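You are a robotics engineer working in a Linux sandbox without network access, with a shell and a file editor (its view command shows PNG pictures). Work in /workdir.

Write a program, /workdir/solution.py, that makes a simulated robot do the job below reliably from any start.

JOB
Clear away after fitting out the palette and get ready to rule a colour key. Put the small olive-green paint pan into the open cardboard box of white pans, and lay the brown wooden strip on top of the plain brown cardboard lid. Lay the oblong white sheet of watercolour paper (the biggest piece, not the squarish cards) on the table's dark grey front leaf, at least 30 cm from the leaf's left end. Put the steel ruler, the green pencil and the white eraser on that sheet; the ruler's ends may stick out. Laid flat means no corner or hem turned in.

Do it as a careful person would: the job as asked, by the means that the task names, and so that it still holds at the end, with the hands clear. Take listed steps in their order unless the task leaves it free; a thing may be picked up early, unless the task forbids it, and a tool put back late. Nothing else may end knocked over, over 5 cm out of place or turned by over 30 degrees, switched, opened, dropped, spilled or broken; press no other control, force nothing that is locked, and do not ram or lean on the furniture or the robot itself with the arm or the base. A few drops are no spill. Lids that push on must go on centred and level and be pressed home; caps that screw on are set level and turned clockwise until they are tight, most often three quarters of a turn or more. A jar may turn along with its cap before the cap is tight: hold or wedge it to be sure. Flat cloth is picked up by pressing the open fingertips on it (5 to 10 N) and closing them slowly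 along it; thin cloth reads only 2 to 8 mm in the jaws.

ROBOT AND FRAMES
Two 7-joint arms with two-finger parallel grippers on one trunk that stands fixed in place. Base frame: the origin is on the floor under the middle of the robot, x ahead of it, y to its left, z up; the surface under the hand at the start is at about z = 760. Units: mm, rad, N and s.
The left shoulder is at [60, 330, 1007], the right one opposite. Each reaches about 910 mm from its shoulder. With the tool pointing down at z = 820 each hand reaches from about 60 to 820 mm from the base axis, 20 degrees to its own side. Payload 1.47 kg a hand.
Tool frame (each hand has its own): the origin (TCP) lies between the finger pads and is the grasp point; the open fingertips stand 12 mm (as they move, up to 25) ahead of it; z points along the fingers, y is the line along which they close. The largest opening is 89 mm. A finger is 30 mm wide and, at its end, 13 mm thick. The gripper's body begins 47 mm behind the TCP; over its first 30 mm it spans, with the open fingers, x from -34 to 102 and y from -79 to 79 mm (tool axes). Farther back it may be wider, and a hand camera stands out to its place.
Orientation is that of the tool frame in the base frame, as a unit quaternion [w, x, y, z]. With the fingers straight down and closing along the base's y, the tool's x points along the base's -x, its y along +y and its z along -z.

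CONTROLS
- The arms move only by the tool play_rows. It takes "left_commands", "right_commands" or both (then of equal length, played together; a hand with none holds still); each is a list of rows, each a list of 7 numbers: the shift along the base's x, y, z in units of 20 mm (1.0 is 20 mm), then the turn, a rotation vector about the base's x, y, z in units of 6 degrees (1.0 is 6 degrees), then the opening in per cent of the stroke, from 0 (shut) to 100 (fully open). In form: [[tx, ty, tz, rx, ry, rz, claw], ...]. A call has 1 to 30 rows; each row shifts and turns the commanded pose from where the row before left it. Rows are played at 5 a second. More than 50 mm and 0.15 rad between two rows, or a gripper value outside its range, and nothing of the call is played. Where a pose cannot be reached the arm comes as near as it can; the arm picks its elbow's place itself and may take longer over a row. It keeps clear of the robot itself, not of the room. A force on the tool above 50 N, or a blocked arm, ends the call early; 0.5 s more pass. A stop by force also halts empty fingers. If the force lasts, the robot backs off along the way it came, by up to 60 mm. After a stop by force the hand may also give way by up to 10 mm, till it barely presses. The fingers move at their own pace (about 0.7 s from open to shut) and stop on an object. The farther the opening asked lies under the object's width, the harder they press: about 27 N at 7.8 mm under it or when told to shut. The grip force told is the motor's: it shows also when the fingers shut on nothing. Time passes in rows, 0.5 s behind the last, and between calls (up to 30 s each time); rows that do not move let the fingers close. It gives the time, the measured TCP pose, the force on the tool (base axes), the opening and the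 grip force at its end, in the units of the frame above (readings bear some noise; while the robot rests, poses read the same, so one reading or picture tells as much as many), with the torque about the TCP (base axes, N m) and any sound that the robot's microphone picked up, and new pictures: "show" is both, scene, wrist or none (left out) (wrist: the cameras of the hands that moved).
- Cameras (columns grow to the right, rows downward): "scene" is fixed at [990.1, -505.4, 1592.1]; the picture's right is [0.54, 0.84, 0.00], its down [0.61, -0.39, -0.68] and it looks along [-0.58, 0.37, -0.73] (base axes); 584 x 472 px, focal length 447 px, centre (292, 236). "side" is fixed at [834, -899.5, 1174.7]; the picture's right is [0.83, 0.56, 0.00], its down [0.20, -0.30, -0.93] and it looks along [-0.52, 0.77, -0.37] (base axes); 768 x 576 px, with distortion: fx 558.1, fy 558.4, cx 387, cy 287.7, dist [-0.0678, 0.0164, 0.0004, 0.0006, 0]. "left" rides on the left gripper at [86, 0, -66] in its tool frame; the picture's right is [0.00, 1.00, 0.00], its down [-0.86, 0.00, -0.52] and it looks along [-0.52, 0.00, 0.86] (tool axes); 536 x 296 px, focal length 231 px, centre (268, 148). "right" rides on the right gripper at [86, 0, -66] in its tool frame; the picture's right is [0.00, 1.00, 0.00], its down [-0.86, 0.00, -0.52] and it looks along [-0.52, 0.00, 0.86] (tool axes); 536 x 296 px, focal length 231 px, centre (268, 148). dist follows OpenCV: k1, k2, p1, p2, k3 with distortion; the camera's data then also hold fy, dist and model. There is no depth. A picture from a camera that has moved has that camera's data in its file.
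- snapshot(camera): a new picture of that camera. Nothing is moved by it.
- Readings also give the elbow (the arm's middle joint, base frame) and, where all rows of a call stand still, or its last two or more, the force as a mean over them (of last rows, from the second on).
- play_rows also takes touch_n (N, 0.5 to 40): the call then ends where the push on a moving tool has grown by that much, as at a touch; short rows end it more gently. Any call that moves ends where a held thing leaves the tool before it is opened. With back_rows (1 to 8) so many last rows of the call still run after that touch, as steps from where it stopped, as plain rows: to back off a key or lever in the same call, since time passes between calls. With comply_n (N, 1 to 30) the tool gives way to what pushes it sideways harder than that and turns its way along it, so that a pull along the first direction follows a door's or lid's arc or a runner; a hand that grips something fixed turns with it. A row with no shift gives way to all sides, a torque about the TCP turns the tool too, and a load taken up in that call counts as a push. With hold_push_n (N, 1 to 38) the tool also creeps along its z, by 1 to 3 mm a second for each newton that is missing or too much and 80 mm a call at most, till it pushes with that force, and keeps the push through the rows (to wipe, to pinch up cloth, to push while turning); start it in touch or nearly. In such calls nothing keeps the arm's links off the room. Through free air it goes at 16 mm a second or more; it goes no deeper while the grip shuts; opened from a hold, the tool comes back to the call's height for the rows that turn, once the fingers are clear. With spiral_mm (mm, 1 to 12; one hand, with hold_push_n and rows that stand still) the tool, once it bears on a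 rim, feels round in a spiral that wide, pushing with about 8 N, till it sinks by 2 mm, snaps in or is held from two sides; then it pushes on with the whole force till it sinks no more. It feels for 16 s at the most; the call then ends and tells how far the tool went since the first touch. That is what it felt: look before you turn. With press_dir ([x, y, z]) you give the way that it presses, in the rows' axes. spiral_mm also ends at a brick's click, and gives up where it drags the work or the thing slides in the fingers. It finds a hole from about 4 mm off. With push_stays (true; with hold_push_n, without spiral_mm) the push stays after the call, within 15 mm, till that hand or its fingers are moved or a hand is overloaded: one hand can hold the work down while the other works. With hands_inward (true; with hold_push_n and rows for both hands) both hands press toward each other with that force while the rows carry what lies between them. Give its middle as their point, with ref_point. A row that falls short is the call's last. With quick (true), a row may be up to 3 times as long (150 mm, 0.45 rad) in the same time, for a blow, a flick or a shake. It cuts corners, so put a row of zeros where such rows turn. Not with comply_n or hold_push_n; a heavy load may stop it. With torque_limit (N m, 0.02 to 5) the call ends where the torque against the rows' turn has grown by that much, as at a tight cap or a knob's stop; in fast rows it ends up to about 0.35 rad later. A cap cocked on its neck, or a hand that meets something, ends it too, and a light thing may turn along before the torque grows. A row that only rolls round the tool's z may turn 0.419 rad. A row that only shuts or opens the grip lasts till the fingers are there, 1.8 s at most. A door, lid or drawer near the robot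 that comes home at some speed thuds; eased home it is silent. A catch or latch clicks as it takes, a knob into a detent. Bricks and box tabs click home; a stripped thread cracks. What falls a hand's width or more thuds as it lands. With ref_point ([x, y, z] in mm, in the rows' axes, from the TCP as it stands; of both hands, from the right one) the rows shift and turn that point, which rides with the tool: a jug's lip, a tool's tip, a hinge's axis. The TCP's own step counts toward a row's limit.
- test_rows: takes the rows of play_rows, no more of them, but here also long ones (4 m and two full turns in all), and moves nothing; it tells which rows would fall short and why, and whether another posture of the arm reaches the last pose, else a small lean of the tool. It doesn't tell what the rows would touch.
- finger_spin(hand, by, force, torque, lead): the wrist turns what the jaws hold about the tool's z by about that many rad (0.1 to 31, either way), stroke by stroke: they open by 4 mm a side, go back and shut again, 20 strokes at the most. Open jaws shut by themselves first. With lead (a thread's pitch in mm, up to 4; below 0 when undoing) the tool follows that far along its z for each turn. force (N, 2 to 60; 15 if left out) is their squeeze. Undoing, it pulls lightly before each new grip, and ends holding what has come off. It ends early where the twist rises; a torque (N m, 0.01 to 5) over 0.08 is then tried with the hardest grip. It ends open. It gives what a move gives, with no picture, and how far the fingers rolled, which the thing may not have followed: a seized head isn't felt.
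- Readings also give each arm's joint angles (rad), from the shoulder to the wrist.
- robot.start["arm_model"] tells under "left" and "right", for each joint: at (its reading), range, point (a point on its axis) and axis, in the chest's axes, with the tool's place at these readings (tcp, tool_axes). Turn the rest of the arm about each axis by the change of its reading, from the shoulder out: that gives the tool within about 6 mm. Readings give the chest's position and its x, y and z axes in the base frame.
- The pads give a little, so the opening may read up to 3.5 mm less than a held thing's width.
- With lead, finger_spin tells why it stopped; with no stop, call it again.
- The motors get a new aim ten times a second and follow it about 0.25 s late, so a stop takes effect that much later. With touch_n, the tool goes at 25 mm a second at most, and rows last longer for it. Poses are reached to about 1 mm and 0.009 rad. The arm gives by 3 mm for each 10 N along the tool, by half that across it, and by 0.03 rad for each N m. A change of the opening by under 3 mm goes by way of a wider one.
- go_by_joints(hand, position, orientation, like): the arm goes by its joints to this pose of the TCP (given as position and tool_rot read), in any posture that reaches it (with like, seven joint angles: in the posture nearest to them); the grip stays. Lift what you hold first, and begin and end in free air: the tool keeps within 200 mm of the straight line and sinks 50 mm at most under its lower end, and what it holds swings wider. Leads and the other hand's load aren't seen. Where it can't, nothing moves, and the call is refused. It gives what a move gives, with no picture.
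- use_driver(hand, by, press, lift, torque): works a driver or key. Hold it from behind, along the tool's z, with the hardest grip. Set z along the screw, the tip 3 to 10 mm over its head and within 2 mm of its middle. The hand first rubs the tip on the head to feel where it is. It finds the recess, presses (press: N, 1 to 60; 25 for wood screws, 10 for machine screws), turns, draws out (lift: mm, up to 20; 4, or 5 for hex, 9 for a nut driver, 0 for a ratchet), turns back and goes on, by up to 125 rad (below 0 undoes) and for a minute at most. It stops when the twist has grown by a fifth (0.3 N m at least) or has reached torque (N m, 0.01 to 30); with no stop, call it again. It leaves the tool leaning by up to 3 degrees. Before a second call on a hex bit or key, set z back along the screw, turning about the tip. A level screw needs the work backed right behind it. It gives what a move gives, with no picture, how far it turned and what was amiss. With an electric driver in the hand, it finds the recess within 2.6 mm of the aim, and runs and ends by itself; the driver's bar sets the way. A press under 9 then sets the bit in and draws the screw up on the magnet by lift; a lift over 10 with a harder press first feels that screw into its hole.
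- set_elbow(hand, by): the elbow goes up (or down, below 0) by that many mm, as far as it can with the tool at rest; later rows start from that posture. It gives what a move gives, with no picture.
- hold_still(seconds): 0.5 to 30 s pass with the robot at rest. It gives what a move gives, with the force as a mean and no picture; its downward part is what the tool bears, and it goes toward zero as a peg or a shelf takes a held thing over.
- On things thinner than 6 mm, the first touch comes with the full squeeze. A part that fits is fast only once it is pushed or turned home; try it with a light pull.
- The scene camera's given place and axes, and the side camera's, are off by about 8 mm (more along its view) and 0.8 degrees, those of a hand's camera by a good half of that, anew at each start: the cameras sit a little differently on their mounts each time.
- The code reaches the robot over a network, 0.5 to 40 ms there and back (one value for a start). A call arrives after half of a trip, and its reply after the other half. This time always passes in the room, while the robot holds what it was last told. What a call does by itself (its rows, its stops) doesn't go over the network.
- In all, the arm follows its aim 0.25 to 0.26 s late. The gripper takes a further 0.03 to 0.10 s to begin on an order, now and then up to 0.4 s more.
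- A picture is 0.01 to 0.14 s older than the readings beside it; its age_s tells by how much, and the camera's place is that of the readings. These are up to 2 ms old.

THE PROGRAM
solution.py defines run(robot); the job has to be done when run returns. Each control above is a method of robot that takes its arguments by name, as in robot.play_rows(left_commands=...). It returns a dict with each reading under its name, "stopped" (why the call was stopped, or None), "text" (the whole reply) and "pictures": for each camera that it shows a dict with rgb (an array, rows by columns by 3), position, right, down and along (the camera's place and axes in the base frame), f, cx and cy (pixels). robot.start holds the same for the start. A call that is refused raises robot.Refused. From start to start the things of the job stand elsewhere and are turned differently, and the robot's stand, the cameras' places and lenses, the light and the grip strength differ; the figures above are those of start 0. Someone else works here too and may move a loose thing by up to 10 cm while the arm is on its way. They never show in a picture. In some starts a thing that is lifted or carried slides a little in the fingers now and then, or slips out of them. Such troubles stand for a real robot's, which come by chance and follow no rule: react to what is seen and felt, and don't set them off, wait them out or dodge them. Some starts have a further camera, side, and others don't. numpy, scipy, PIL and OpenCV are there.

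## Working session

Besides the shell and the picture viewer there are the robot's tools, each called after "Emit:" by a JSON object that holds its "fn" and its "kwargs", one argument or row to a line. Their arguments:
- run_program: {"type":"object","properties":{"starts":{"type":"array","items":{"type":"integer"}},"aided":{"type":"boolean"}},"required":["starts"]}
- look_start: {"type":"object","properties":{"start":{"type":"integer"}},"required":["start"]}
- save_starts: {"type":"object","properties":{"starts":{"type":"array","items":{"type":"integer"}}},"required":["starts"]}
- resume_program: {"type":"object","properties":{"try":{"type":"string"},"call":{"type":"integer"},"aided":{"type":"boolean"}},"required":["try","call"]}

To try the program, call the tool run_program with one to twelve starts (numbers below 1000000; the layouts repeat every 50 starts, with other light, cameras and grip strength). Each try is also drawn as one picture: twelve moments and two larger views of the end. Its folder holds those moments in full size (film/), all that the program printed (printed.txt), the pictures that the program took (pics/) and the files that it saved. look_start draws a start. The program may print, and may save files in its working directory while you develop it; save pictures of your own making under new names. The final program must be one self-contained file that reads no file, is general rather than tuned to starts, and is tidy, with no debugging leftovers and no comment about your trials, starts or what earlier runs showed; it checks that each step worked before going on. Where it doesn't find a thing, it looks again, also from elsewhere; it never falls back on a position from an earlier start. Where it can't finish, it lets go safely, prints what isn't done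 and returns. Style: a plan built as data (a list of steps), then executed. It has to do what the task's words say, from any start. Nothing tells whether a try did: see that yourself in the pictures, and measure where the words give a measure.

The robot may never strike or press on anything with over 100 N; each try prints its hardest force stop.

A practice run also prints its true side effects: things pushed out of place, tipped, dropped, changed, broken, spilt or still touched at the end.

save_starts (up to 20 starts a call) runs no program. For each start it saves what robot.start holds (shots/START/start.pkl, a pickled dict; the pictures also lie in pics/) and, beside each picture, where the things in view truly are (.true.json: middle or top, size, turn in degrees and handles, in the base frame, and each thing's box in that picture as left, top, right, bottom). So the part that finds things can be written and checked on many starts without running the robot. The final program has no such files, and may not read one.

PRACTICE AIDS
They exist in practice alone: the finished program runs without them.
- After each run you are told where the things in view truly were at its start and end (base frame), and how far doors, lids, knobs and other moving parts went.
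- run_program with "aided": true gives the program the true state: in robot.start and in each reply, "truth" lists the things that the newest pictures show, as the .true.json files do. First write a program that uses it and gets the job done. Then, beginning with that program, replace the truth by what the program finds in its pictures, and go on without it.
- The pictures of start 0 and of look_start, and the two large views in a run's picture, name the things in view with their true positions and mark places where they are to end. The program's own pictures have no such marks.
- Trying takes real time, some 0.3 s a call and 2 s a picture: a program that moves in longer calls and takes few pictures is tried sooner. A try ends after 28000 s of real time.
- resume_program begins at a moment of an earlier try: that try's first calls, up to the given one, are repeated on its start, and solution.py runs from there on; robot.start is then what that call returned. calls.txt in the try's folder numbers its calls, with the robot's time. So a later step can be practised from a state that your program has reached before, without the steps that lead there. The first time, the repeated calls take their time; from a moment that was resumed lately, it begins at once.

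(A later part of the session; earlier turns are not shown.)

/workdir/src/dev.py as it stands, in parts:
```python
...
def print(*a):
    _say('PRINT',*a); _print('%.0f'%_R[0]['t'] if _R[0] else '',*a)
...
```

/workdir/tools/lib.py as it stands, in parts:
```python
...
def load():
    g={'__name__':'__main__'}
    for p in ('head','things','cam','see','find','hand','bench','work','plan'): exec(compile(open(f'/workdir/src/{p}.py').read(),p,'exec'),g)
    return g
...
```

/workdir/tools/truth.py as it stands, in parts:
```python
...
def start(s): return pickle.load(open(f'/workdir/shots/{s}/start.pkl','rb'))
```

```bash
cd /workdir; ls runs/023_start86 runs/023_start86/pics | head -40; head -50 runs/023_start86/calls.txt | cut -c1-260; cat tools/shots.py tools/lib.py tools/t_cov.py
```

```text
runs/023_start86:
calls.txt
film.png
log.txt
printed.txt
solution.py
1 3.1 s play_rows
2 3.9 s play_rows
3 4.8 s play_rows
4 5.6 s play_rows
5 6.3 s play_rows
6 39.0 s play_rows
7 39.8 s play_rows
8 39.8 s snapshot
9 41.3 s play_rows
10 41.3 s snapshot
11 42.8 s play_rows
12 42.8 s snapshot
13 44.3 s play_rows
14 44.3 s snapshot
15 45.7 s play_rows
16 45.8 s snapshot
17 53.8 s play_rows
18 53.9 s snapshot
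19 55.6 s play_rows
20 55.6 s snapshot
21 58.4 s play_rows
22 58.5 s snapshot
23 61.0 s play_rows
24 61.0 s snapshot
25 63.8 s play_rows
26 63.8 s snapshot
27 65.8 s play_rows
28 65.8 s snapshot
29 68.3 s play_rows
30 68.3 s snapshot
31 70.3 s play_rows
32 70.3 s snapshot
33 72.3 s play_rows
34 72.3 s snapshot
35 72.8 s test_rows
36 76.3 s play_rows
37 76.4 s snapshot
38 79.1 s play_rows
39 81.0 s play_rows
40 81.8 s play_rows
41 83.3 s play_rows
42 84.0 s play_rows
43 85.4 s play_rows
44 86.7 s play_rows
45 89.5 s play_rows
46 89.5 s snapshot
47 92.5 s play_rows
48 95.8 s play_rows
49 97.9 s play_rows
50 100.9 s play_rows
from lib import *
ims=[]
for a in sys.argv[2:]:
    f,ns=a.split(':'); S,d=runshots(f)
    for n in ns.split(','):
        s=S[int(n)]; im=np.ascontiguousarray(s.rgb[...,::-1]).copy()
        cs,_=cv2.findContours(np.uint8(s.clear<0.5),cv2.RETR_LIST,cv2.CHAIN_APPROX_SIMPLE); cv2.drawContours(im,cs,-1,(255,0,255),1)
        for name,sh,level,b,c,fits in d['sights']:
            if sh==[int(n)%len(S)] and fits:
                k=KIND[name]; P=Pose(*fits[0][1:]).corners(k.size); uv=s.pixels(np.c_[P,[level+k.height]*4])
                for q in uv: cv2.circle(im,tuple(map(int,q.round())),2,(0,0,255),-1)
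        cv2.putText(im,f[4:]+' '+n,(5,16),0,.5,(0,255,255),1); ims.append(im)
c=int(sys.argv[1])
while len(ims)%c: ims.append(ims[0]*0)
cv2.imwrite('/workdir/pics/m.png',np.vstack([np.hstack(ims[i:i+c]) for i in range(0,len(ims),c)]))
import pickle,glob,time,sys,os
import numpy as np
np.set_printoptions(precision=2,suppress=True,linewidth=200)
def load():
    g={'__name__':'__main__'}
    for p in ('head','things','cam','see','find','hand','bench','work','plan'): exec(compile(open(f'/workdir/src/{p}.py').read(),p,'exec'),g)
    return g
G=load(); globals().update({k:v for k,v in G.items() if not k.startswith('__')})
KIND={k.name:k for k in THINGS}
def datasets():
    for f in sorted(glob.glob('/workdir/runs/00[789]*/data.pkl')):
        yield f.split('/')[-2], pickle.load(open(f,'rb'))
def fingers(p,o=88.8):
    A=np.array([p[k] for k in('right','down','along')]); c=np.array([[0,1,0],[-.857,0,-.515],[-.515,0,.857]])
    R=A.T@c; at=np.array(p['position'])-R@[86,0,-66]; half,tip=o/2,fingertip(o)
    f=np.array([(x,half+y,tip+z) for x in(-15,15) for y,z in((-1,0),(7,0),(14,-17),(28,-60),(-2,-60))])
    return [(f*(1,s,1))@R.T+at for s in(1,-1)]
def prep(name,d):
    M=pickle.load(open('/workdir/mounts.pkl','rb'))[name]; S=[];C=[]; ch=ColourChart()
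    for p in d['survey']:
        s=Shot(p,M[p['cam']],fingers(p)); ch.balance(s); S.append(s)
    for p in d['close']:
        s=Shot(p,M[p['cam']],fingers(p)); ch.balance(s); s.tag=p['tag']; C.append(s)
    return S,C
def runshots(folder):
    d=pickle.load(open(glob.glob(f'/workdir/runs/{folder}')[0]+'/shots.pkl','rb')); S=[]
    for p,h,m,l in d['shots']:
        s=Shot(p,m,h); s.leaf_colour=l; s.rgb=p['rgb']; S.append(s)
    return S,d
def show(v,gain=100):
    im=np.exp(v.colour@np.linalg.inv(TopView.OPPONENT).T)*gain*v.seen[...,None]
    return np.ascontiguousarray(np.clip(im,0,255).astype(np.uint8)[::-1,::-1,::-1])
def tp(t):
    if 'corners' in t:
        C=np.array(t['corners'])[:,:2]; e=C[1]-C[0]+C[2]-C[3]; return Pose(*C.mean(0),np.arctan2(e[1],e[0]))
    return Pose(*t['centre'][:2],np.radians(t['yaw']+(90 if t['size'][0]<t['size'][1] else 0)))
from lib import *
import json
from PIL import Image
def pic(f):
    p=json.load(open(f[:-4]+'.json')); p['rgb']=np.array(Image.open(f).convert('RGB')); return p
def survey_of(run):
    F=sorted(glob.glob(f'/workdir/runs/{run}/pics/*_left.png')+glob.glob(f'/workdir/runs/{run}/pics/*_right.png'))[:10]
    M={'left':np.zeros(6),'right':np.zeros(6)}
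    S=[Shot(pic(f),M[f.split('_')[-1][:-4]],fingers(pic(f))) for f in F]
    calibrate(S,list(M.values())); ch=ColourChart()
    for s in S: ch.balance(s)
    return S
if __name__=='__main__':
    S=survey_of(sys.argv[1]); leaf=find_leaf(S); print(leaf)
    v=TopView(S,772,TABLE_BOUNDS,1.5); M=Matcher(v,ERASER)
    for sc,p in sorted(M.search(v.seen),key=lambda f:-f[0]): print('%.2f'%sc,p)
    print('true',M.refine(np.array([299,11,np.radians(-30)])))
    cv2.imwrite('/workdir/pics/m.png',show(v))ls: cannot access 'runs/023_start86/pics': No such file or directory
```

```bash
cd /workdir; grep -c UNREACHED runs/02[0-3]_*/log.txt | grep -v ':0'; grep UNREACHED runs/02[2-3]_*/log.txt; for d in runs/023_*; do echo $d; head -12 $d/log.txt | cut -c1-150; done
```

```text
runs/020_start114/log.txt:1
runs/020_start123/log.txt:1
runs/023_start86/log.txt:5
runs/023_start86/log.txt:  39.8 UNREACHED right [579.2 -442.3 879.7 h13 l27] [440.0 -417.3 1027.6 h103 l9]
runs/023_start86/log.txt:  41.3 UNREACHED right [600.0 -471.8 879.7 h59 l27] [440.0 -417.3 1027.6 h103 l9]
runs/023_start86/log.txt:  42.8 UNREACHED right [603.7 -394.0 879.7 h-56 l27] [440.0 -417.3 1027.6 h103 l9]
runs/023_start86/log.txt:  44.3 UNREACHED right [641.5 -478.1 879.7 h104 l27] [440.0 -417.3 1027.6 h103 l9]
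runs/023_start86/log.txt:  45.7 UNREACHED right [634.5 -386.2 1042.2 h-102 l27] [440.0 -417.3 1027.6 h-257 l9]
runs/023_start136
leaf (390.8 -82.9 90.0° z760) 2.3s
sight box of pans #11 6.3s 0.37(638.7 -435.7 100.5° z760) 0.36(638.5 -435.7 100.4° z760)
sight cardboard lid #11 2.3s 0.73(688.8 -129.7 0.0° z760) 0.62(688.7 -130.3 4.0° z760)
sight sheet #11 4.4s 0.81(693.9 149.5 92.0° z760) 0.23(709.9 560.9 77.7° z760)
sight ruler #11 4.5s 0.77(548.0 219.6 111.6° z760) 0.31(692.3 -52.8 173.4° z760)
sight pencil #11 2.3s 0.44(349.4 281.0 333.8° z760) 0.44(349.3 281.1 333.5° z760)
sight wooden strip #11 2.1s 0.82(584.0 -174.7 88.5° z760) 0.82(583.8 -174.7 88.6° z760)
sight eraser #11 3.5s 0.93(298.8 10.0 151.2° z760) 0.30(854.1 -282.0 40.2° z760)
sight olive pan #11 2.2s 0.47(283.5 -260.0 167.3° z760) 0.47(283.5 -260.0 167.3° z760)
  52.8 sight box of pans #12 0.6s 0.51(635.3 -436.1 100.5° z760) 0.51(635.4 -436.2 100.5° z760)
  52.8   outline box of pans #12 n 64 0.75
  57.0 sight olive pan #13 0.1s 0.61(283.8 -259.4 167.3° z760) 0.60(283.8 -259.4 167.7° z760)
runs/023_start36
leaf (391.3 -81.7 90.0° z760) 2.3s
sight box of pans #11 6.4s 0.40(639.1 -435.4 100.7° z760) 0.40(639.0 -435.4 100.8° z760)
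sight cardboard lid #11 2.3s 0.74(689.4 -129.4 0.0° z760) 0.63(689.0 -129.9 4.0° z760)
sight sheet #11 4.4s 0.79(694.2 151.1 92.0° z760) 0.23(642.1 575.5 15.4° z760)
sight ruler #11 4.3s 0.73(548.4 221.1 111.4° z760) 0.28(754.2 -177.1 9.9° z760)
sight pencil #11 2.3s 0.45(349.9 282.2 332.6° z760) 0.45(350.0 282.4 332.6° z760)
sight wooden strip #11 2.1s 0.79(584.6 -174.1 88.5° z760) 0.79(584.6 -174.1 88.3° z760)
sight eraser #11 3.6s 0.87(299.4 12.4 150.6° z760) 0.33(901.1 -167.5 102.1° z760)
sight olive pan #11 2.1s 0.46(288.9 -260.3 166.9° z760) 0.46(288.9 -260.3 166.9° z760)
  52.8 sight box of pans #12 0.6s 0.53(636.1 -435.6 100.8° z760) 0.53(636.3 -435.8 100.4° z760)
  52.8   outline box of pans #12 n 64 0.75
  57.0 sight olive pan #13 0.1s 0.65(283.0 -259.4 166.2° z760) 0.61(282.7 -260.3 170.7° z760)
runs/023_start80
leaf (391.0 19.9 90.0° z760) 2.3s
sight box of pans #11 6.2s 0.30(627.3 -307.8 86.0° z760) 0.29(623.8 -301.5 94.7° z760)
sight cardboard lid #11 2.3s 0.75(620.3 -74.1 87.6° z760) 0.45(621.8 -72.3 95.0° z760)
sight sheet #11 4.3s 0.79(694.8 250.8 92.0° z760) 0.26(670.3 636.4 174.4° z760)
sight ruler #11 4.4s 0.74(566.0 270.7 105.1° z760) 0.36(600.2 146.7 106.0° z760)
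sight pencil #11 2.5s 0.61(366.3 86.3 133.9° z760) 0.61(366.2 86.2 133.9° z760)
sight wooden strip #11 2.1s 0.81(636.6 -191.4 137.5° z760) 0.81(636.5 -191.3 137.4° z760)
sight eraser #11 3.4s 0.98(423.2 333.2 139.8° z760) 0.98(423.2 333.2 139.7° z760)
sight olive pan #11 2.0s 0.50(347.3 -396.8 84.4° z760) 0.50(347.3 -396.8 84.4° z760)
  52.3 sight box of pans #12 0.6s 0.49(624.1 -306.2 85.1° z760) 0.49(624.2 -306.2 85.2° z760)
  52.3   outline box of pans #12 n 64 0.78
  55.6 sight olive pan #13 0.1s 0.58(345.2 -397.7 86.3° z760) 0.58(345.2 -397.7 86.3° z760)
runs/023_start81
leaf (440.6 -29.5 90.0° z760) 2.5s
sight box of pans #11 5.7s 0.59(710.9 -417.7 6.9° z760) 0.58(710.9 -417.9 186.9° z760)
sight cardboard lid #11 2.2s 0.78(723.6 -64.6 83.4° z760) 0.52(724.4 -63.2 89.3° z760)
sight sheet #11 3.9s 0.80(744.4 200.9 92.0° z760) 0.22(743.5 618.0 81.6° z760)
sight ruler #11 4.6s 0.67(614.0 190.6 91.1° z760) 0.30(746.5 -136.4 16.1° z760)
sight pencil #11 2.3s 0.67(395.8 182.0 258.4° z760) 0.67(395.7 182.1 258.4° z760)
sight wooden strip #11 2.1s 0.83(657.7 -192.7 36.5° z760) 0.17(630.4 -214.2 40.5° z760)
sight eraser #11 3.4s 0.96(559.1 246.5 117.3° z760) 0.96(559.1 246.5 117.3° z760)
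sight olive pan #11 2.1s 0.60(343.2 -222.1 135.2° z760) 0.60(343.2 -222.1 135.2° z760)
  52.5 sight box of pans #12 0.5s 0.49(710.8 -417.0 6.9° z760) 0.49(711.0 -417.1 6.9° z760)
  52.5   outline box of pans #12 n 64 0.72
  56.7 sight olive pan #13 0.2s 0.66(342.3 -222.1 136.4° z760) 0.66(342.3 -222.1 136.4° z760)
runs/023_start83
leaf (441.8 19.9 90.0° z760) 2.7s
sight box of pans #11 6.0s 0.50(661.0 -168.5 122.6° z760) 0.26(661.4 -170.7 43.0° z760)
sight cardboard lid #11 2.2s 0.77(740.9 -29.6 0.0° z760) 0.43(738.4 -28.1 172.1° z760)
sight sheet #11 4.4s 0.82(746.0 250.2 92.0° z760) 0.24(741.9 666.6 101.6° z760)
sight ruler #11 4.3s 0.64(610.6 250.0 90.1° z760) 0.33(622.0 46.1 95.2° z760)
sight pencil #11 2.4s 0.56(494.1 410.2 91.2° z760) 0.56(494.1 410.1 91.1° z760)
sight wooden strip #11 2.2s 0.85(657.1 -21.1 87.0° z760) 0.85(657.2 -21.1 87.1° z760)
sight eraser #11 3.4s 0.96(554.3 344.8 52.1° z760) 0.29(906.0 -182.3 34.5° z760)
sight olive pan #11 2.1s 0.59(346.4 -211.9 -5.0° z760) 0.58(346.4 -211.9 175.3° z760)
  52.1 sight box of pans #12 0.6s 0.62(661.0 -168.4 122.6° z760) 0.61(660.9 -168.5 122.6° z760)
  52.1   outline box of pans #12 n 64 0.75
  55.5 sight olive pan #13 0.2s 0.69(347.0 -212.5 175.3° z760) 0.69(347.0 -212.5 175.3° z760)
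runs/023_start86
leaf (391.9 -81.5 89.9° z760) 3.2s
sight box of pans #11 5.1s 0.34(624.8 -432.0 93.8° z760) 0.26(623.8 -428.4 7.4° z760)
sight cardboard lid #11 2.1s 0.19(688.7 -136.2 172.0° z760) 0.19(688.4 -136.7 -7.5° z760)
sight sheet #11 4.1s 0.82(695.8 150.1 92.0° z760) 0.35(712.5 567.0 90.4° z760)
sight ruler #11 3.8s 0.70(550.9 219.2 111.4° z760) 0.34(617.2 -298.9 91.2° z760)
sight pencil #11 2.4s 0.76(351.6 282.3 332.9° z760) 0.23(351.6 282.2 331.8° z760)
sight wooden strip #11 2.1s 0.56(583.3 -179.1 87.6° z760) 0.56(583.2 -179.2 87.3° z760)
sight eraser #11 3.3s 0.93(301.7 14.1 149.9° z760) 0.93(301.7 14.1 150.0° z760)
sight olive pan #11 2.1s 0.29(807.8 -337.3 103.1° z760) 0.29(807.9 -337.2 103.5° z760)
  39.8 UNREACHED right [579.2 -442.3 879.7 h13 l27] [440.0 -417.3 1027.6 h103 l9]
  39.8 sight box of pans #12 0.7s 0.28(629.9 -432.9 99.7° z760) 0.28(624.4 -431.9 94.1° z760)
  41.3 UNREACHED right [600.0 -471.8 879.7 h59 l27] [440.0 -417.3 1027.6 h103 l9]
runs/023_start88
leaf (440.8 21.7 90.0° z760) 2.2s
sight box of pans #11 6.0s 0.34(659.0 -239.8 146.5° z760) 0.34(658.9 -239.6 146.8° z760)
sight cardboard lid #11 2.0s 0.77(738.8 -29.3 0.3° z760) 0.34(734.9 -29.5 169.7° z760)
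sight sheet #11 4.1s 0.81(743.8 250.8 92.0° z760) 0.25(720.8 645.1 171.9° z760)
sight ruler #11 4.2s 0.69(643.4 282.7 96.5° z760) 0.43(646.9 249.8 96.5° z760)
sight pencil #11 2.2s 0.77(462.9 184.4 315.9° z760) 0.77(463.1 184.4 315.9° z760)
sight wooden strip #11 2.1s 0.86(649.1 -73.9 92.2° z760) 0.86(649.1 -73.9 92.2° z760)
sight eraser #11 3.3s 0.94(556.3 332.3 117.8° z760) 0.94(556.3 332.3 117.9° z760)
sight olive pan #11 2.0s 0.61(501.6 -31.0 68.4° z760) 0.61(501.6 -31.0 68.4° z760)
  52.5 sight box of pans #12 0.6s 0.52(661.2 -240.1 148.5° z760) 0.49(659.1 -239.1 147.8° z760)
  52.5   outline box of pans #12 n 64 0.75
  55.6 sight olive pan #13 0.2s 0.27(501.1 -31.6 69.5° z760) 0.27(501.1 -31.7 69.5° z760)
runs/023_start89
leaf (441.8 -81.7 90.0° z760) 2.7s
sight box of pans #11 6.0s 0.40(691.9 -463.8 16.7° z760) 0.40(692.0 -463.9 16.8° z760)
sight cardboard lid #11 2.2s 0.77(719.8 -203.7 89.8° z760) 0.43(721.2 -206.3 97.4° z760)
sight sheet #11 4.5s 0.80(746.0 150.4 92.0° z760) 0.33(754.5 561.6 93.7° z760)
sight ruler #11 4.4s 0.68(649.7 163.5 93.0° z760) 0.34(806.3 -233.2 61.6° z760)
sight pencil #11 2.4s 0.75(511.9 102.0 166.7° z760) 0.75(511.9 102.1 166.6° z760)
sight wooden strip #11 2.1s 0.82(755.9 -346.3 175.1° z760) 0.19(776.9 -348.1 171.9° z760)
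sight eraser #11 3.5s 0.92(387.2 286.0 164.1° z760) 0.38(893.2 -287.0 178.2° z760)
sight olive pan #11 2.2s 0.67(496.4 -510.4 108.1° z760) 0.67(496.4 -510.4 108.1° z760)
  52.8 sight box of pans #12 0.6s 0.52(689.1 -464.8 15.6° z760) 0.52(689.2 -464.7 15.5° z760)
  52.8   outline box of pans #12 n 64 0.71
  55.8 sight olive pan #13 0.2s 0.58(495.2 -511.0 107.3° z760) 0.58(495.2 -511.0 107.3° z760)
```

Emit:
{"fn": "save_starts", "kwargs": {
  "starts": [86,36,136,186,80,81,82,83,84,85,87,88,89,114,123,127,128,129,130,131]
}}

```text
shots/86: start.pkl, pics/000_scene.true.json, pics/000_right.true.json, pics/000_left.true.json, pics/000_side.true.json
shots/36: start.pkl, pics/000_scene.true.json, pics/000_right.true.json, pics/000_left.true.json, pics/000_side.true.json
shots/136: start.pkl, pics/000_scene.true.json, pics/000_right.true.json, pics/000_left.true.json, pics/000_side.true.json
shots/186: start.pkl, pics/000_scene.true.json, pics/000_right.true.json, pics/000_left.true.json, pics/000_side.true.json
shots/80: start.pkl, pics/000_scene.true.json, pics/000_right.true.json, pics/000_left.true.json, pics/000_side.true.json
shots/81: start.pkl, pics/000_scene.true.json, pics/000_right.true.json, pics/000_left.true.json, pics/000_side.true.json
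shots/82: start.pkl, pics/000_scene.true.json, pics/000_right.true.json, pics/000_left.true.json, pics/000_side.true.json
shots/83: start.pkl, pics/000_scene.true.json, pics/000_right.true.json, pics/000_left.true.json, pics/000_side.true.json
shots/84: start.pkl, pics/000_scene.true.json, pics/000_right.true.json, pics/000_left.true.json, pics/000_side.true.json
shots/85: start.pkl, pics/000_scene.true.json, pics/000_right.true.json, pics/000_left.true.json, pics/000_side.true.json
shots/87: start.pkl, pics/000_scene.true.json, pics/000_right.true.json, pics/000_left.true.json, pics/000_side.true.json
shots/88: start.pkl, pics/000_scene.true.json, pics/000_right.true.json, pics/000_left.true.json, pics/000_side.true.json
shots/89: start.pkl, pics/000_scene.true.json, pics/000_right.true.json, pics/000_left.true.json, pics/000_side.true.json
shots/114: start.pkl, pics/000_scene.true.json, pics/000_right.true.json, pics/000_left.true.json, pics/000_side.true.json
shots/123: start.pkl, pics/000_scene.true.json, pics/000_right.true.json, pics/000_left.true.json, pics/000_side.true.json
shots/127: start.pkl, pics/000_scene.true.json, pics/000_right.true.json, pics/000_left.true.json, pics/000_side.true.json
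shots/128: start.pkl, pics/000_scene.true.json, pics/000_right.true.json, pics/000_left.true.json, pics/000_side.true.json
shots/129: start.pkl, pics/000_scene.true.json, pics/000_right.true.json, pics/000_left.true.json, pics/000_side.true.json
shots/130: start.pkl, pics/000_scene.true.json, pics/000_right.true.json, pics/000_left.true.json, pics/000_side.true.json
shots/131: start.pkl, pics/000_scene.true.json, pics/000_right.true.json, pics/000_left.true.json, pics/000_side.true.json
```

```bash
cd /workdir; ls shots | tr '\n' ' '; grep UNREACHED runs/020_*/log.txt; for f in runs/0{18,19,20,21,22,23}_*/calls.txt; do echo -n "$f "; head -5 $f | awk '{printf "%s ", $2}'; echo; done
```

```text
0 1 10 11 114 12 123 127 128 129 13 130 131 136 14 15 16 17 18 186 19 2 20 21 22 23 24 25 26 27 28 29 3 36 4 5 6 7 8 80 81 82 83 84 85 86 87 88 89 9 runs/020_start114/log.txt: 227.2 UNREACHED left [347.5 549.7 877.2 h12 l27] [352.1 371.3 902.1 h23 l27]
runs/020_start123/log.txt: 337.8 UNREACHED left [295.0 535.2 877.2 h-36 l27] [335.8 280.7 911.4 h8 l27]
runs/018_start100/calls.txt 6.2 8.7 11.7 14.6 46.9 
runs/018_start101/calls.txt 6.0 8.6 11.6 14.5 46.7 
runs/018_start106/calls.txt 6.0 8.6 11.5 14.5 45.2 
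runs/018_start107/calls.txt 6.0 8.6 11.5 14.4 46.8 
runs/018_start69/calls.txt 6.0 8.5 11.5 14.4 45.4 
runs/018_start75/calls.txt 6.0 8.6 11.7 14.6 47.0 
runs/018_start76/calls.txt 6.2 8.8 11.7 14.7 47.0 
runs/018_start77/calls.txt 6.0 8.6 11.5 14.4 45.3 
runs/018_start78/calls.txt 6.0 8.6 11.6 14.5 46.8 
runs/018_start79/calls.txt 6.0 8.5 11.4 14.4 46.7 
runs/019_start102/calls.txt 6.0 8.5 11.4 14.4 45.3 
runs/019_start103/calls.txt 6.0 8.5 11.4 14.3 46.3 
runs/019_start104/calls.txt 6.2 8.8 11.8 14.7 47.0 
runs/019_start105/calls.txt 6.0 8.5 11.5 14.4 46.2 
runs/019_start108/calls.txt 6.2 8.7 11.7 14.7 45.6 
runs/019_start109/calls.txt 6.2 8.8 11.7 14.7 47.0 
runs/019_start110/calls.txt 6.0 8.5 11.5 14.4 46.2 
runs/019_start111/calls.txt 6.2 8.7 11.6 14.6 45.3 
runs/019_start112/calls.txt 6.2 8.7 11.6 14.6 44.9 
runs/019_start113/calls.txt 6.0 8.5 11.4 14.4 45.0 
runs/019_start114/calls.txt 6.0 8.5 11.5 14.4 46.7 
runs/019_start115/calls.txt 6.2 8.7 11.7 14.6 46.4 
runs/020_start114/calls.txt 6.0 8.5 11.5 14.4 46.4 
runs/020_start116/calls.txt 6.2 8.7 11.7 14.6 45.6 
runs/020_start117/calls.txt 6.2 8.7 11.6 14.5 46.2 
runs/020_start118/calls.txt 6.0 8.5 11.4 14.4 45.3 
runs/020_start119/calls.txt 6.2 8.7 11.6 14.5 45.7 
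runs/020_start120/calls.txt 6.0 8.5 11.4 14.4 45.9 
runs/020_start121/calls.txt 6.0 8.7 11.7 14.7 46.3 
runs/020_start122/calls.txt 6.0 8.5 11.4 14.4 46.2 
runs/020_start123/calls.txt 6.0 8.6 11.6 14.5 46.4 
runs/020_start124/calls.txt 6.2 8.7 11.6 14.6 45.9 
runs/020_start125/calls.txt 6.0 8.6 11.5 14.5 46.8 
runs/020_start126/calls.txt 6.2 8.9 11.8 14.8 47.0 
runs/021_start30/calls.txt 6.0 8.5 11.5 14.4 46.8 
runs/021_start31/calls.txt 6.2 8.9 11.8 14.7 47.0 
runs/021_start32/calls.txt 6.0 8.5 11.4 14.3 46.6 
runs/021_start33/calls.txt 6.0 8.7 11.7 14.7 47.0 
runs/021_start34/calls.txt 6.0 8.5 11.4 14.4 46.7 
runs/021_start35/calls.txt 6.0 8.5 11.5 14.4 46.7 
runs/021_start36/calls.txt 6.2 8.7 11.7 14.6 46.9 
runs/021_start37/calls.txt 6.0 8.5 11.4 14.3 46.6 
runs/021_start38/calls.txt 6.2 8.7 11.7 14.6 46.8 
runs/021_start39/calls.txt 6.0 8.6 11.5 14.5 46.8 
runs/022_start30/calls.txt 6.0 8.5 11.5 14.4 45.4 
runs/022_start36/calls.txt 6.2 8.8 11.8 14.7 46.2 
runs/023_start136/calls.txt 6.2 9.5 11.6 14.6 17.6 
runs/023_start36/calls.txt 6.2 9.5 11.6 14.6 17.5 
runs/023_start80/calls.txt 6.0 9.3 11.4 14.4 17.3 
runs/023_start81/calls.txt 6.0 9.3 11.4 14.3 17.3 
runs/023_start83/calls.txt 6.2 9.5 11.6 14.5 17.5 
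runs/023_start86/calls.txt 3.1 3.9 4.8 5.6 6.3 
runs/023_start88/calls.txt 6.2 9.5 11.7 14.6 17.6 
runs/023_start89/calls.txt 6.0 9.3 11.5 14.5 17.5 
```

```bash
cd /workdir; cat > tools/t_wrist.py <<'E'
import pickle,glob,numpy as np
from scipy.spatial.transform import Rotation as R
np.set_printoptions(precision=2,suppress=True,linewidth=200)
for i,f in enumerate(sorted(glob.glob('/workdir/shots/*/start.pkl'),key=lambda f:int(f.split('/')[-2]))):
    try: s=pickle.load(open(f,'rb'))
    except Exception as e: print(f,e); continue
    if i==0 or f.split('/')[-2]=='86':
        print([k for k in s])
        for side in('left','right'): print(side,{k:np.array(v) for k,v in s['arm_model'][side].items() if k in('at','range')})
    o=[]
    for side in('left','right'):
        p=np.array(s[side+'_position']); sh=np.add(s['chest position'],s['arm_model'][side]['point'][0])
        b=np.arctan2(*(p-sh)[1::-1]); x=R.from_quat(np.roll(s[side+'_tool_rot'],-1)).apply([1,0,0]); h=np.arctan2(x[1],x[0])
        o.append('%s b%5.0f h%5.0f q%s'%(p,np.degrees(b),np.degrees(h),np.array(s[side+'_joint angles'])))
    print(f.split('/')[-2],*o)
E
python3 tools/t_wrist.py
```

```text
['stopped', 'text', 't', 'left_position', 'left_tool_rot', 'left_contact_force', 'left_ft_torque', 'left_opening', 'left_finger_force', 'left_joint angles', 'left_elbow', 'right_position', 'right_tool_rot', 'right_contact_force', 'right_ft_torque', 'right_opening', 'right_finger_force', 'right_joint angles', 'right_elbow', 'chest position', 'chest axes', 'pictures', 'arm_model']
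left {'at': array([ 0.7 , -0.18, -0.22,  2.08, -0.04,  1.24, -2.65]), 'range': array([[-3.05,  3.05],
       [-2.02,  2.06],
       [-3.05,  3.05],
       [-0.05,  3.16],
       [-3.05,  3.05],
       [-1.66,  3.11],
       [-3.05,  3.05]])}
right {'at': array([ 1.4 , -0.54, -0.84,  2.15, -0.4 ,  1.39, -2.42]), 'range': array([[-3.05,  3.05],
       [-2.02,  2.06],
       [-3.05,  3.05],
       [-0.05,  3.16],
       [-3.05,  3.05],
       [-1.66,  3.11],
       [-3.05,  3.05]])}
0 [ 440.7  141.1 1021.2] b  -26 h  180 q[ 0.7  -0.18 -0.22  2.08 -0.04  1.24 -2.65] [ 418.5 -197.6 1038.1] b   20 h  180 q[ 1.4  -0.54 -0.84  2.15 -0.4   1.39 -2.42]
1 [ 384.5   74.7 1067.3] b  -38 h  180 q[ 0.7  -0.23 -0.03  1.99 -0.01  1.38 -2.47] [ 472.1 -332.9 1058.7] b   -0 h  180 q[ 1.12 -0.43 -0.93  2.   -0.34  1.41 -2.85]
2 [ 484.8  224.3 1008.1] b  -14 h  180 q[ 1.64 -0.46 -1.2   2.05 -0.44  1.3  -2.54] [ 416.2 -202.5 1051.8] b   20 h  180 q[ 1.4  -0.56 -0.82  2.12 -0.41  1.44 -2.42]
3 [ 450.2  107.3 1028.9] b  -30 h  180 q[ 0.57 -0.1  -0.05  1.97 -0.01  1.27 -2.62] [ 432.6 -307.9 1027.3] b    3 h  180 q[ 1.14 -0.6  -0.85  2.2  -0.45  1.39 -2.67]
4 [ 419.2  196.4 1012.6] b  -20 h  180 q[ 0.67 -0.33 -0.27  2.23 -0.09  1.23 -2.7 ] [ 557.  -323.5 1009.7] b    1 h  180 q[ 1.86 -0.63 -1.51  1.8  -0.63  1.42 -2.67]
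5 [ 364.9  142.2 1102.5] b  -32 h  180 q[ 1.06 -0.44 -0.39  2.04 -0.16  1.51 -2.43] [ 352.8 -169.5 1107.9] b   29 h  180 q[ 1.1  -0.54 -0.42  2.08 -0.21  1.56 -2.41]
6 [ 378.6  100.8 1100.1] b  -36 h  180 q[ 0.88 -0.29 -0.21  1.95 -0.06  1.48 -2.46] [ 421.2 -192.2 1069. ] b   21 h  180 q[ 1.42 -0.52 -0.82  2.05 -0.37  1.47 -2.43]
7 [ 446.1  123.1 1009.2] b  -28 h  180 q[ 0.73 -0.13 -0.23  2.06 -0.03  1.21 -2.62] [ 428.8 -174.1 1025.9] b   23 h  180 q[ 1.44 -0.44 -0.87  2.13 -0.34  1.32 -2.44]
8 [ 381.9   87.1 1075. ] b  -37 h  180 q[ 0.67 -0.26 -0.02  2.   -0.    1.4  -2.49] [ 375.2 -270.3 1064.8] b   11 h  180 q[ 1.26 -0.81 -0.71  2.23 -0.49  1.58 -2.43]
9 [ 384.4   74.3 1062.2] b  -38 h  180 q[ 0.7  -0.23 -0.02  2.   -0.01  1.36 -2.47] [ 405.  -223.6 1068.6] b   17 h  180 q[ 1.35 -0.63 -0.77  2.12 -0.42  1.51 -2.43]
10 [ 441.   139.9 1027. ] b  -27 h  180 q[ 0.7  -0.18 -0.22  2.06 -0.04  1.26 -2.64] [ 435.6 -239.1 1096.1] b   14 h  180 q[ 1.65 -0.73 -0.94  1.94 -0.58  1.67 -2.35]
11 [ 372.8  119.6 1070.6] b  -34 h  180 q[ 1.06 -0.38 -0.39  2.09 -0.14  1.41 -2.42] [ 338.7 -196.6 1116.8] b   26 h  180 q[ 1.16 -0.65 -0.47  2.1  -0.28  1.63 -2.38]
12 [ 402.9  227.6 1083.4] b  -17 h  180 q[ 1.46 -0.7  -0.81  2.08 -0.49  1.59 -2.36] [ 379.9  -94.7 1075.3] b   36 h  180 q[ 0.84 -0.28 -0.18  2.02 -0.05  1.4  -2.46]
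13 [ 431.1  168.9 1033.9] b  -23 h  180 q[ 0.69 -0.26 -0.25  2.11 -0.07  1.28 -2.67] [ 431.4 -167.3 1044.5] b   24 h  180 q[ 1.44 -0.41 -0.86  2.07 -0.32  1.37 -2.45]
14 [ 420.4  252.9 1022.7] b  -12 h  180 q[ 1.01 -0.49 -0.66  2.24 -0.3   1.31 -2.65] [ 380.1  -94.2 1089.8] b   36 h  180 q[ 0.81 -0.28 -0.14  1.97 -0.04  1.44 -2.47]
15 [ 443.6  131.5 1059.8] b  -27 h  180 q[ 0.93 -0.18 -0.41  1.95 -0.07  1.36 -2.6 ] [ 499.5 -280.5 1026.9] b    6 h  180 q[ 1.23 -0.25 -1.02  2.   -0.22  1.28 -2.85]
16 [ 447.5  117.7 1021.6] b  -29 h  180 q[ 0.47 -0.12  0.03  2.02  0.    1.25 -2.64] [ 429.5 -172.2 1062.4] b   23 h  180 q[ 1.47 -0.45 -0.86  2.03 -0.34  1.43 -2.43]
17 [ 417.6  199.5 1070.8] b  -20 h  180 q[ 0.66 -0.35 -0.26  2.08 -0.09  1.4  -2.71] [ 431.9 -166.9 1064.8] b   24 h  180 q[ 1.48 -0.43 -0.87  2.01 -0.33  1.43 -2.44]
18 [ 424.9  182.8 1054.9] b  -22 h  180 q[ 0.68 -0.3  -0.26  2.09 -0.08  1.35 -2.69] [ 352.1 -171.1 1094.4] b   29 h  180 q[ 1.1  -0.55 -0.43  2.13 -0.22  1.52 -2.41]
19 [ 383.8   78.1 1113.4] b  -38 h  180 q[ 0.69 -0.22 -0.03  1.85 -0.01  1.51 -2.48] [ 352.7 -170.3 1103.3] b   29 h  180 q[ 1.11 -0.55 -0.43  2.1  -0.22  1.55 -2.4 ]
20 [ 441.4  139.4 1051.6] b  -27 h  180 q[ 0.82 -0.19 -0.33  1.99 -0.06  1.33 -2.62] [ 547.8 -319.  1013.2] b    1 h  180 q[ 1.82 -0.61 -1.47  1.83 -0.62  1.42 -2.66]
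21 [ 435.5  156.5 1072.4] b  -25 h  180 q[ 0.7  -0.23 -0.23  1.97 -0.05  1.39 -2.66] [ 412.7 -209.3 1021.1] b   19 h  180 q[ 1.38 -0.59 -0.84  2.22 -0.43  1.36 -2.41]
22 [ 419.4  195.5 1045.4] b  -20 h  180 q[ 0.67 -0.34 -0.27  2.14 -0.09  1.33 -2.7 ] [ 425.  -183.  1032.1] b   22 h  180 q[ 1.42 -0.48 -0.86  2.13 -0.37  1.35 -2.43]
23 [ 437.2  151.4 1009.8] b  -25 h  180 q[ 0.69 -0.2  -0.23  2.13 -0.05  1.21 -2.66] [ 390.5 -248.3 1071.4] b   14 h  180 q[ 1.3  -0.71 -0.73  2.16 -0.45  1.55 -2.43]
24 [ 431.9  166.7 1054.6] b  -24 h  180 q[ 0.69 -0.26 -0.24  2.05 -0.06  1.34 -2.67] [ 416.8 -200.9 1016. ] b   20 h  180 q[ 1.4  -0.55 -0.85  2.21 -0.42  1.33 -2.42]
25 [ 449.3  210.2 1076.9] b  -17 h  180 q[ 1.13 -0.33 -0.7   1.97 -0.21  1.43 -2.65] [ 422.5 -189.4 1019.2] b   21 h  180 q[ 1.42 -0.5  -0.86  2.18 -0.39  1.32 -2.42]
26 [ 387.2   58.2 1081.1] b  -40 h -180 q[ 0.64 -0.18  0.04  1.91  0.01  1.41 -2.46] [ 405.  -224.2 1085.2] b   17 h  180 q[ 1.36 -0.62 -0.76  2.07 -0.41  1.55 -2.43]
27 [ 409.   216.7 1079.7] b  -18 h  180 q[ 0.65 -0.39 -0.27  2.09 -0.1   1.43 -2.73] [ 437.7 -150.8 1021.6] b   25 h  180 q[ 1.45 -0.34 -0.89  2.09 -0.27  1.28 -2.47]
28 [ 369.2  130.9 1111.4] b  -33 h  180 q[ 1.06 -0.4  -0.38  1.98 -0.14  1.53 -2.43] [ 431.9 -166.2 1032.7] b   24 h  180 q[ 1.44 -0.41 -0.87  2.1  -0.32  1.33 -2.45]
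29 [ 375.6  110.6 1094.8] b  -35 h  180 q[ 0.9  -0.33 -0.24  1.99 -0.08  1.47 -2.46] [ 407.4 -219.6 1042.3] b   18 h  180 q[ 1.36 -0.63 -0.81  2.19 -0.44  1.44 -2.41]
36 [ 446.1  122.6 1050.6] b  -28 h  180 q[ 0.92 -0.15 -0.4   1.95 -0.06  1.33 -2.6 ] [ 446.4 -301.2 1048.7] b    4 h  180 q[ 1.11 -0.5  -0.83  2.11 -0.37  1.41 -2.73]
80 [ 366.   138.9 1112.6] b  -32 h  180 q[ 1.05 -0.42 -0.38  2.   -0.15  1.54 -2.43] [ 408.3 -217.8 1089. ] b   18 h  180 q[ 1.38 -0.6  -0.77  2.05 -0.4   1.55 -2.43]
81 [ 364.8  142.3 1104.4] b  -32 h  180 q[ 1.06 -0.44 -0.39  2.03 -0.16  1.52 -2.43] [ 427.2 -177.8 1026.7] b   23 h  180 q[ 1.43 -0.46 -0.87  2.14 -0.35  1.33 -2.44]
82 [ 375.5  111.3 1095.5] b  -35 h  180 q[ 0.9  -0.33 -0.24  1.99 -0.08  1.47 -2.46] [ 403.8 -226.2 1040.8] b   17 h  180 q[ 1.35 -0.65 -0.8   2.2  -0.45  1.44 -2.41]
83 [ 384.   258.4 1093.9] b  -12 h  180 q[ 0.59 -0.52 -0.28  2.14 -0.14  1.5  -2.78] [ 362.9 -147.3 1100. ] b   31 h  180 q[ 1.01 -0.45 -0.35  2.06 -0.15  1.51 -2.44]
84 [ 451.4  102.8 1035.8] b  -30 h  180 q[ 0.48 -0.09  0.04  1.94  0.    1.29 -2.62] [ 412.  -210.7 1028.4] b   19 h  180 q[ 1.38 -0.59 -0.83  2.2  -0.43  1.38 -2.42]
85 [ 359.2  156.  1087.4] b  -30 h  180 q[ 1.07 -0.5  -0.41  2.12 -0.19  1.49 -2.42] [ 433.2 -250.9 1104.2] b   12 h  180 q[ 1.61 -0.74 -0.92  1.93 -0.57  1.69 -2.38]
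['stopped', 'text', 't', 'left_position', 'left_tool_rot', 'left_contact_force', 'left_ft_torque', 'left_opening', 'left_finger_force', 'left_joint angles', 'left_elbow', 'right_position', 'right_tool_rot', 'right_contact_force', 'right_ft_torque', 'right_opening', 'right_finger_force', 'right_joint angles', 'right_elbow', 'chest position', 'chest axes', 'pictures', 'arm_model']
left {'at': array([ 0.5 , -0.07,  0.04,  1.9 ,  0.  ,  1.32, -2.6 ]), 'range': array([[-3.05,  3.05],
       [-2.02,  2.06],
       [-3.05,  3.05],
       [-0.05,  3.16],
       [-3.05,  3.05],
       [-1.66,  3.11],
       [-3.05,  3.05]])}
right {'at': array([-1.14, -0.68,  0.94,  2.23,  0.54,  1.39,  2.71]), 'range': array([[-3.05,  3.05],
       [-2.02,  2.06],
       [-3.05,  3.05],
       [-0.05,  3.16],
       [-3.05,  3.05],
       [-1.66,  3.11],
       [-3.05,  3.05]])}
86 [ 453.1   94.7 1046.3] b  -31 h  180 q[ 0.5  -0.07  0.04  1.9   0.    1.32 -2.6 ] [ 434.9 -310.  1011.1] b    3 h  180 q[-1.14 -0.68  0.94  2.23  0.54  1.39  2.71]
87 [ 367.4  136.1 1112.1] b  -32 h  180 q[ 1.05 -0.41 -0.38  2.   -0.15  1.53 -2.43] [ 328.1 -627.5 1025. ] b  -48 h  180 q[-0.98 -0.27  0.13  2.15  0.04  1.26  2.27]
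88 [ 410.4  214.2 1060.9] b  -18 h  180 q[ 1.46 -0.65 -0.84  2.12 -0.47  1.5  -2.37] [ 445.6 -124.2 1020.7] b   28 h  180 q[ 0.77 -0.14 -0.27  2.04 -0.04  1.24 -2.62]
89 [ 382.5   83.7 1097.2] b  -37 h  180 q[ 0.74 -0.24 -0.07  1.92 -0.02  1.46 -2.47] [ 378.3 -266.5 1108.1] b   11 h  180 q[ 1.3  -0.76 -0.69  2.08 -0.46  1.68 -2.44]
114 [ 363.5  145.7 1097.3] b  -31 h  180 q[ 1.07 -0.46 -0.4   2.06 -0.17  1.5  -2.42] [ 439.4 -145.2 1007.4] b   26 h  180 q[ 1.46 -0.31 -0.9   2.11 -0.26  1.24 -2.48]
123 [ 430.1  171.4 1034.9] b  -23 h  180 q[ 0.69 -0.27 -0.25  2.11 -0.07  1.29 -2.68] [ 394.  -242.3 1115.6] b   15 h  180 q[ 1.35 -0.67 -0.72  2.01 -0.42  1.66 -2.44]
127 [ 409.6  215.5 1066.8] b  -18 h  180 q[ 1.47 -0.66 -0.83  2.1  -0.47  1.52 -2.37] [ 444.8 -127.4 1053.4] b   28 h  180 q[ 0.87 -0.16 -0.36  1.96 -0.06  1.34 -2.61]
128 [ 372.   122.4 1079.3] b  -34 h  180 q[ 1.06 -0.38 -0.38  2.07 -0.14  1.44 -2.42] [ 407.4 -219.4 1092.2] b   18 h  180 q[ 1.38 -0.6  -0.76  2.04 -0.4   1.56 -2.43]
129 [ 376.8  107.  1089.7] b  -35 h  180 q[ 0.9  -0.32 -0.23  2.   -0.07  1.45 -2.46] [ 386.3 -254.7 1077.2] b   13 h  180 q[ 1.3  -0.74 -0.72  2.15 -0.46  1.58 -2.43]
130 [ 445.7  124.6 1042.6] b  -28 h  180 q[ 0.92 -0.16 -0.39  1.98 -0.06  1.31 -2.6 ] [ 425.6 -181.6 1021.9] b   22 h  180 q[ 1.43 -0.47 -0.87  2.16 -0.37  1.32 -2.43]
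131 [ 426.6  179.7 1029.1] b  -22 h  180 q[ 0.68 -0.29 -0.26  2.15 -0.08  1.27 -2.68] [ 350.1 -175.1 1104. ] b   28 h  180 q[ 1.07 -0.56 -0.41  2.11 -0.21  1.55 -2.42]
136 [ 375.9  109.4 1112.1] b  -35 h  180 q[ 0.9  -0.31 -0.23  1.93 -0.07  1.51 -2.46] [ 379.8 -264.2 1110.3] b   12 h  180 q[ 1.3  -0.75 -0.69  2.07 -0.45  1.69 -2.44]
186 [ 382.6   82.9 1072.2] b  -37 h  180 q[ 0.74 -0.25 -0.07  2.   -0.02  1.39 -2.47] [ 555.8 -297.1 1010.3] b    4 h  180 q[ 1.92 -0.61 -1.52  1.8  -0.62  1.41 -2.62]
```

```bash
cd /workdir; python3 - <<'E'
import pickle
for n in (0,86,87):
    s=pickle.load(open(f'shots/{n}/start.pkl','rb'))
    for side in('left','right'): print(n,side,s['arm_model'][side]['axis'][-1],s['arm_model'][side]['tool_axes'])
E
grep -n "\.heading\b" src/*.py | grep -i "hand\.heading\|self\.heading"; grep -n "hand.shot\|\.shot(" src/*.py
```

```text
0 left [0.0001, 0.0, 1.0] [[-1.0, 0.0003, 0.0001], [0.0003, 1.0, 0.0], [-0.0001, 0.0, -1.0]]
0 right [0.0001, -0.0001, -1.0] [[-1.0, 0.0002, -0.0001], [0.0002, 1.0, -0.0001], [0.0001, -0.0001, -1.0]]
86 left [-0.0001, 0.0, 1.0] [[-1.0, 0.0002, -0.0001], [0.0002, 1.0, 0.0], [0.0001, 0.0, -1.0]]
86 right [0.0, 0.0, -1.0] [[-1.0, 0.0002, 0.0], [0.0003, 1.0, 0.0], [0.0, 0.0, -1.0]]
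87 left [0.0, 0.0, 1.0] [[-1.0, 0.0002, 0.0], [0.0002, 1.0, 0.0], [0.0, 0.0, -1.0]]
87 right [0.0, -0.0001, -1.0] [[-1.0, 0.0, 0.0], [0.0, 1.0, -0.0001], [0.0, -0.0001, -1.0]]
src/bench.py:52:                hand.reading, hand.heading = reading, place[3]
src/bench.py:92:            return (hand.strain(station) + 6 * abs(station.lean - 0.47) + 0.2 * abs(station.heading - hand.heading)
src/hand.py:44:        return Rotation.from_euler("ZYX", [self.heading, -self.lean, np.pi])
src/hand.py:48:        return np.hypot(self.x - other.x, self.y - other.y) < distance and abs(self.heading - other.heading) < turn
src/hand.py:60:        return Station(x, y, self.z + target.z - origin.z, self.heading + turn, self.lean)
src/hand.py:72:        self.heading = self.bearing(self.read("position"))
src/hand.py:104:        self.heading += wrap(np.arctan2(y, x) - self.heading)
src/hand.py:105:        return Station(*self.read("position"), self.heading, np.arcsin(z))
src/hand.py:147:            self.heading += sum(np.radians(row[5] * 6) for row in part)
src/bench.py:41:        shots = [hand.shot(hand.reading) for hand in self.hands if first and hand.reading is self.robot.start]
src/bench.py:53:                shots.append(hand.shot(reading))
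src/bench.py:84:        shot = hand.shot()
```

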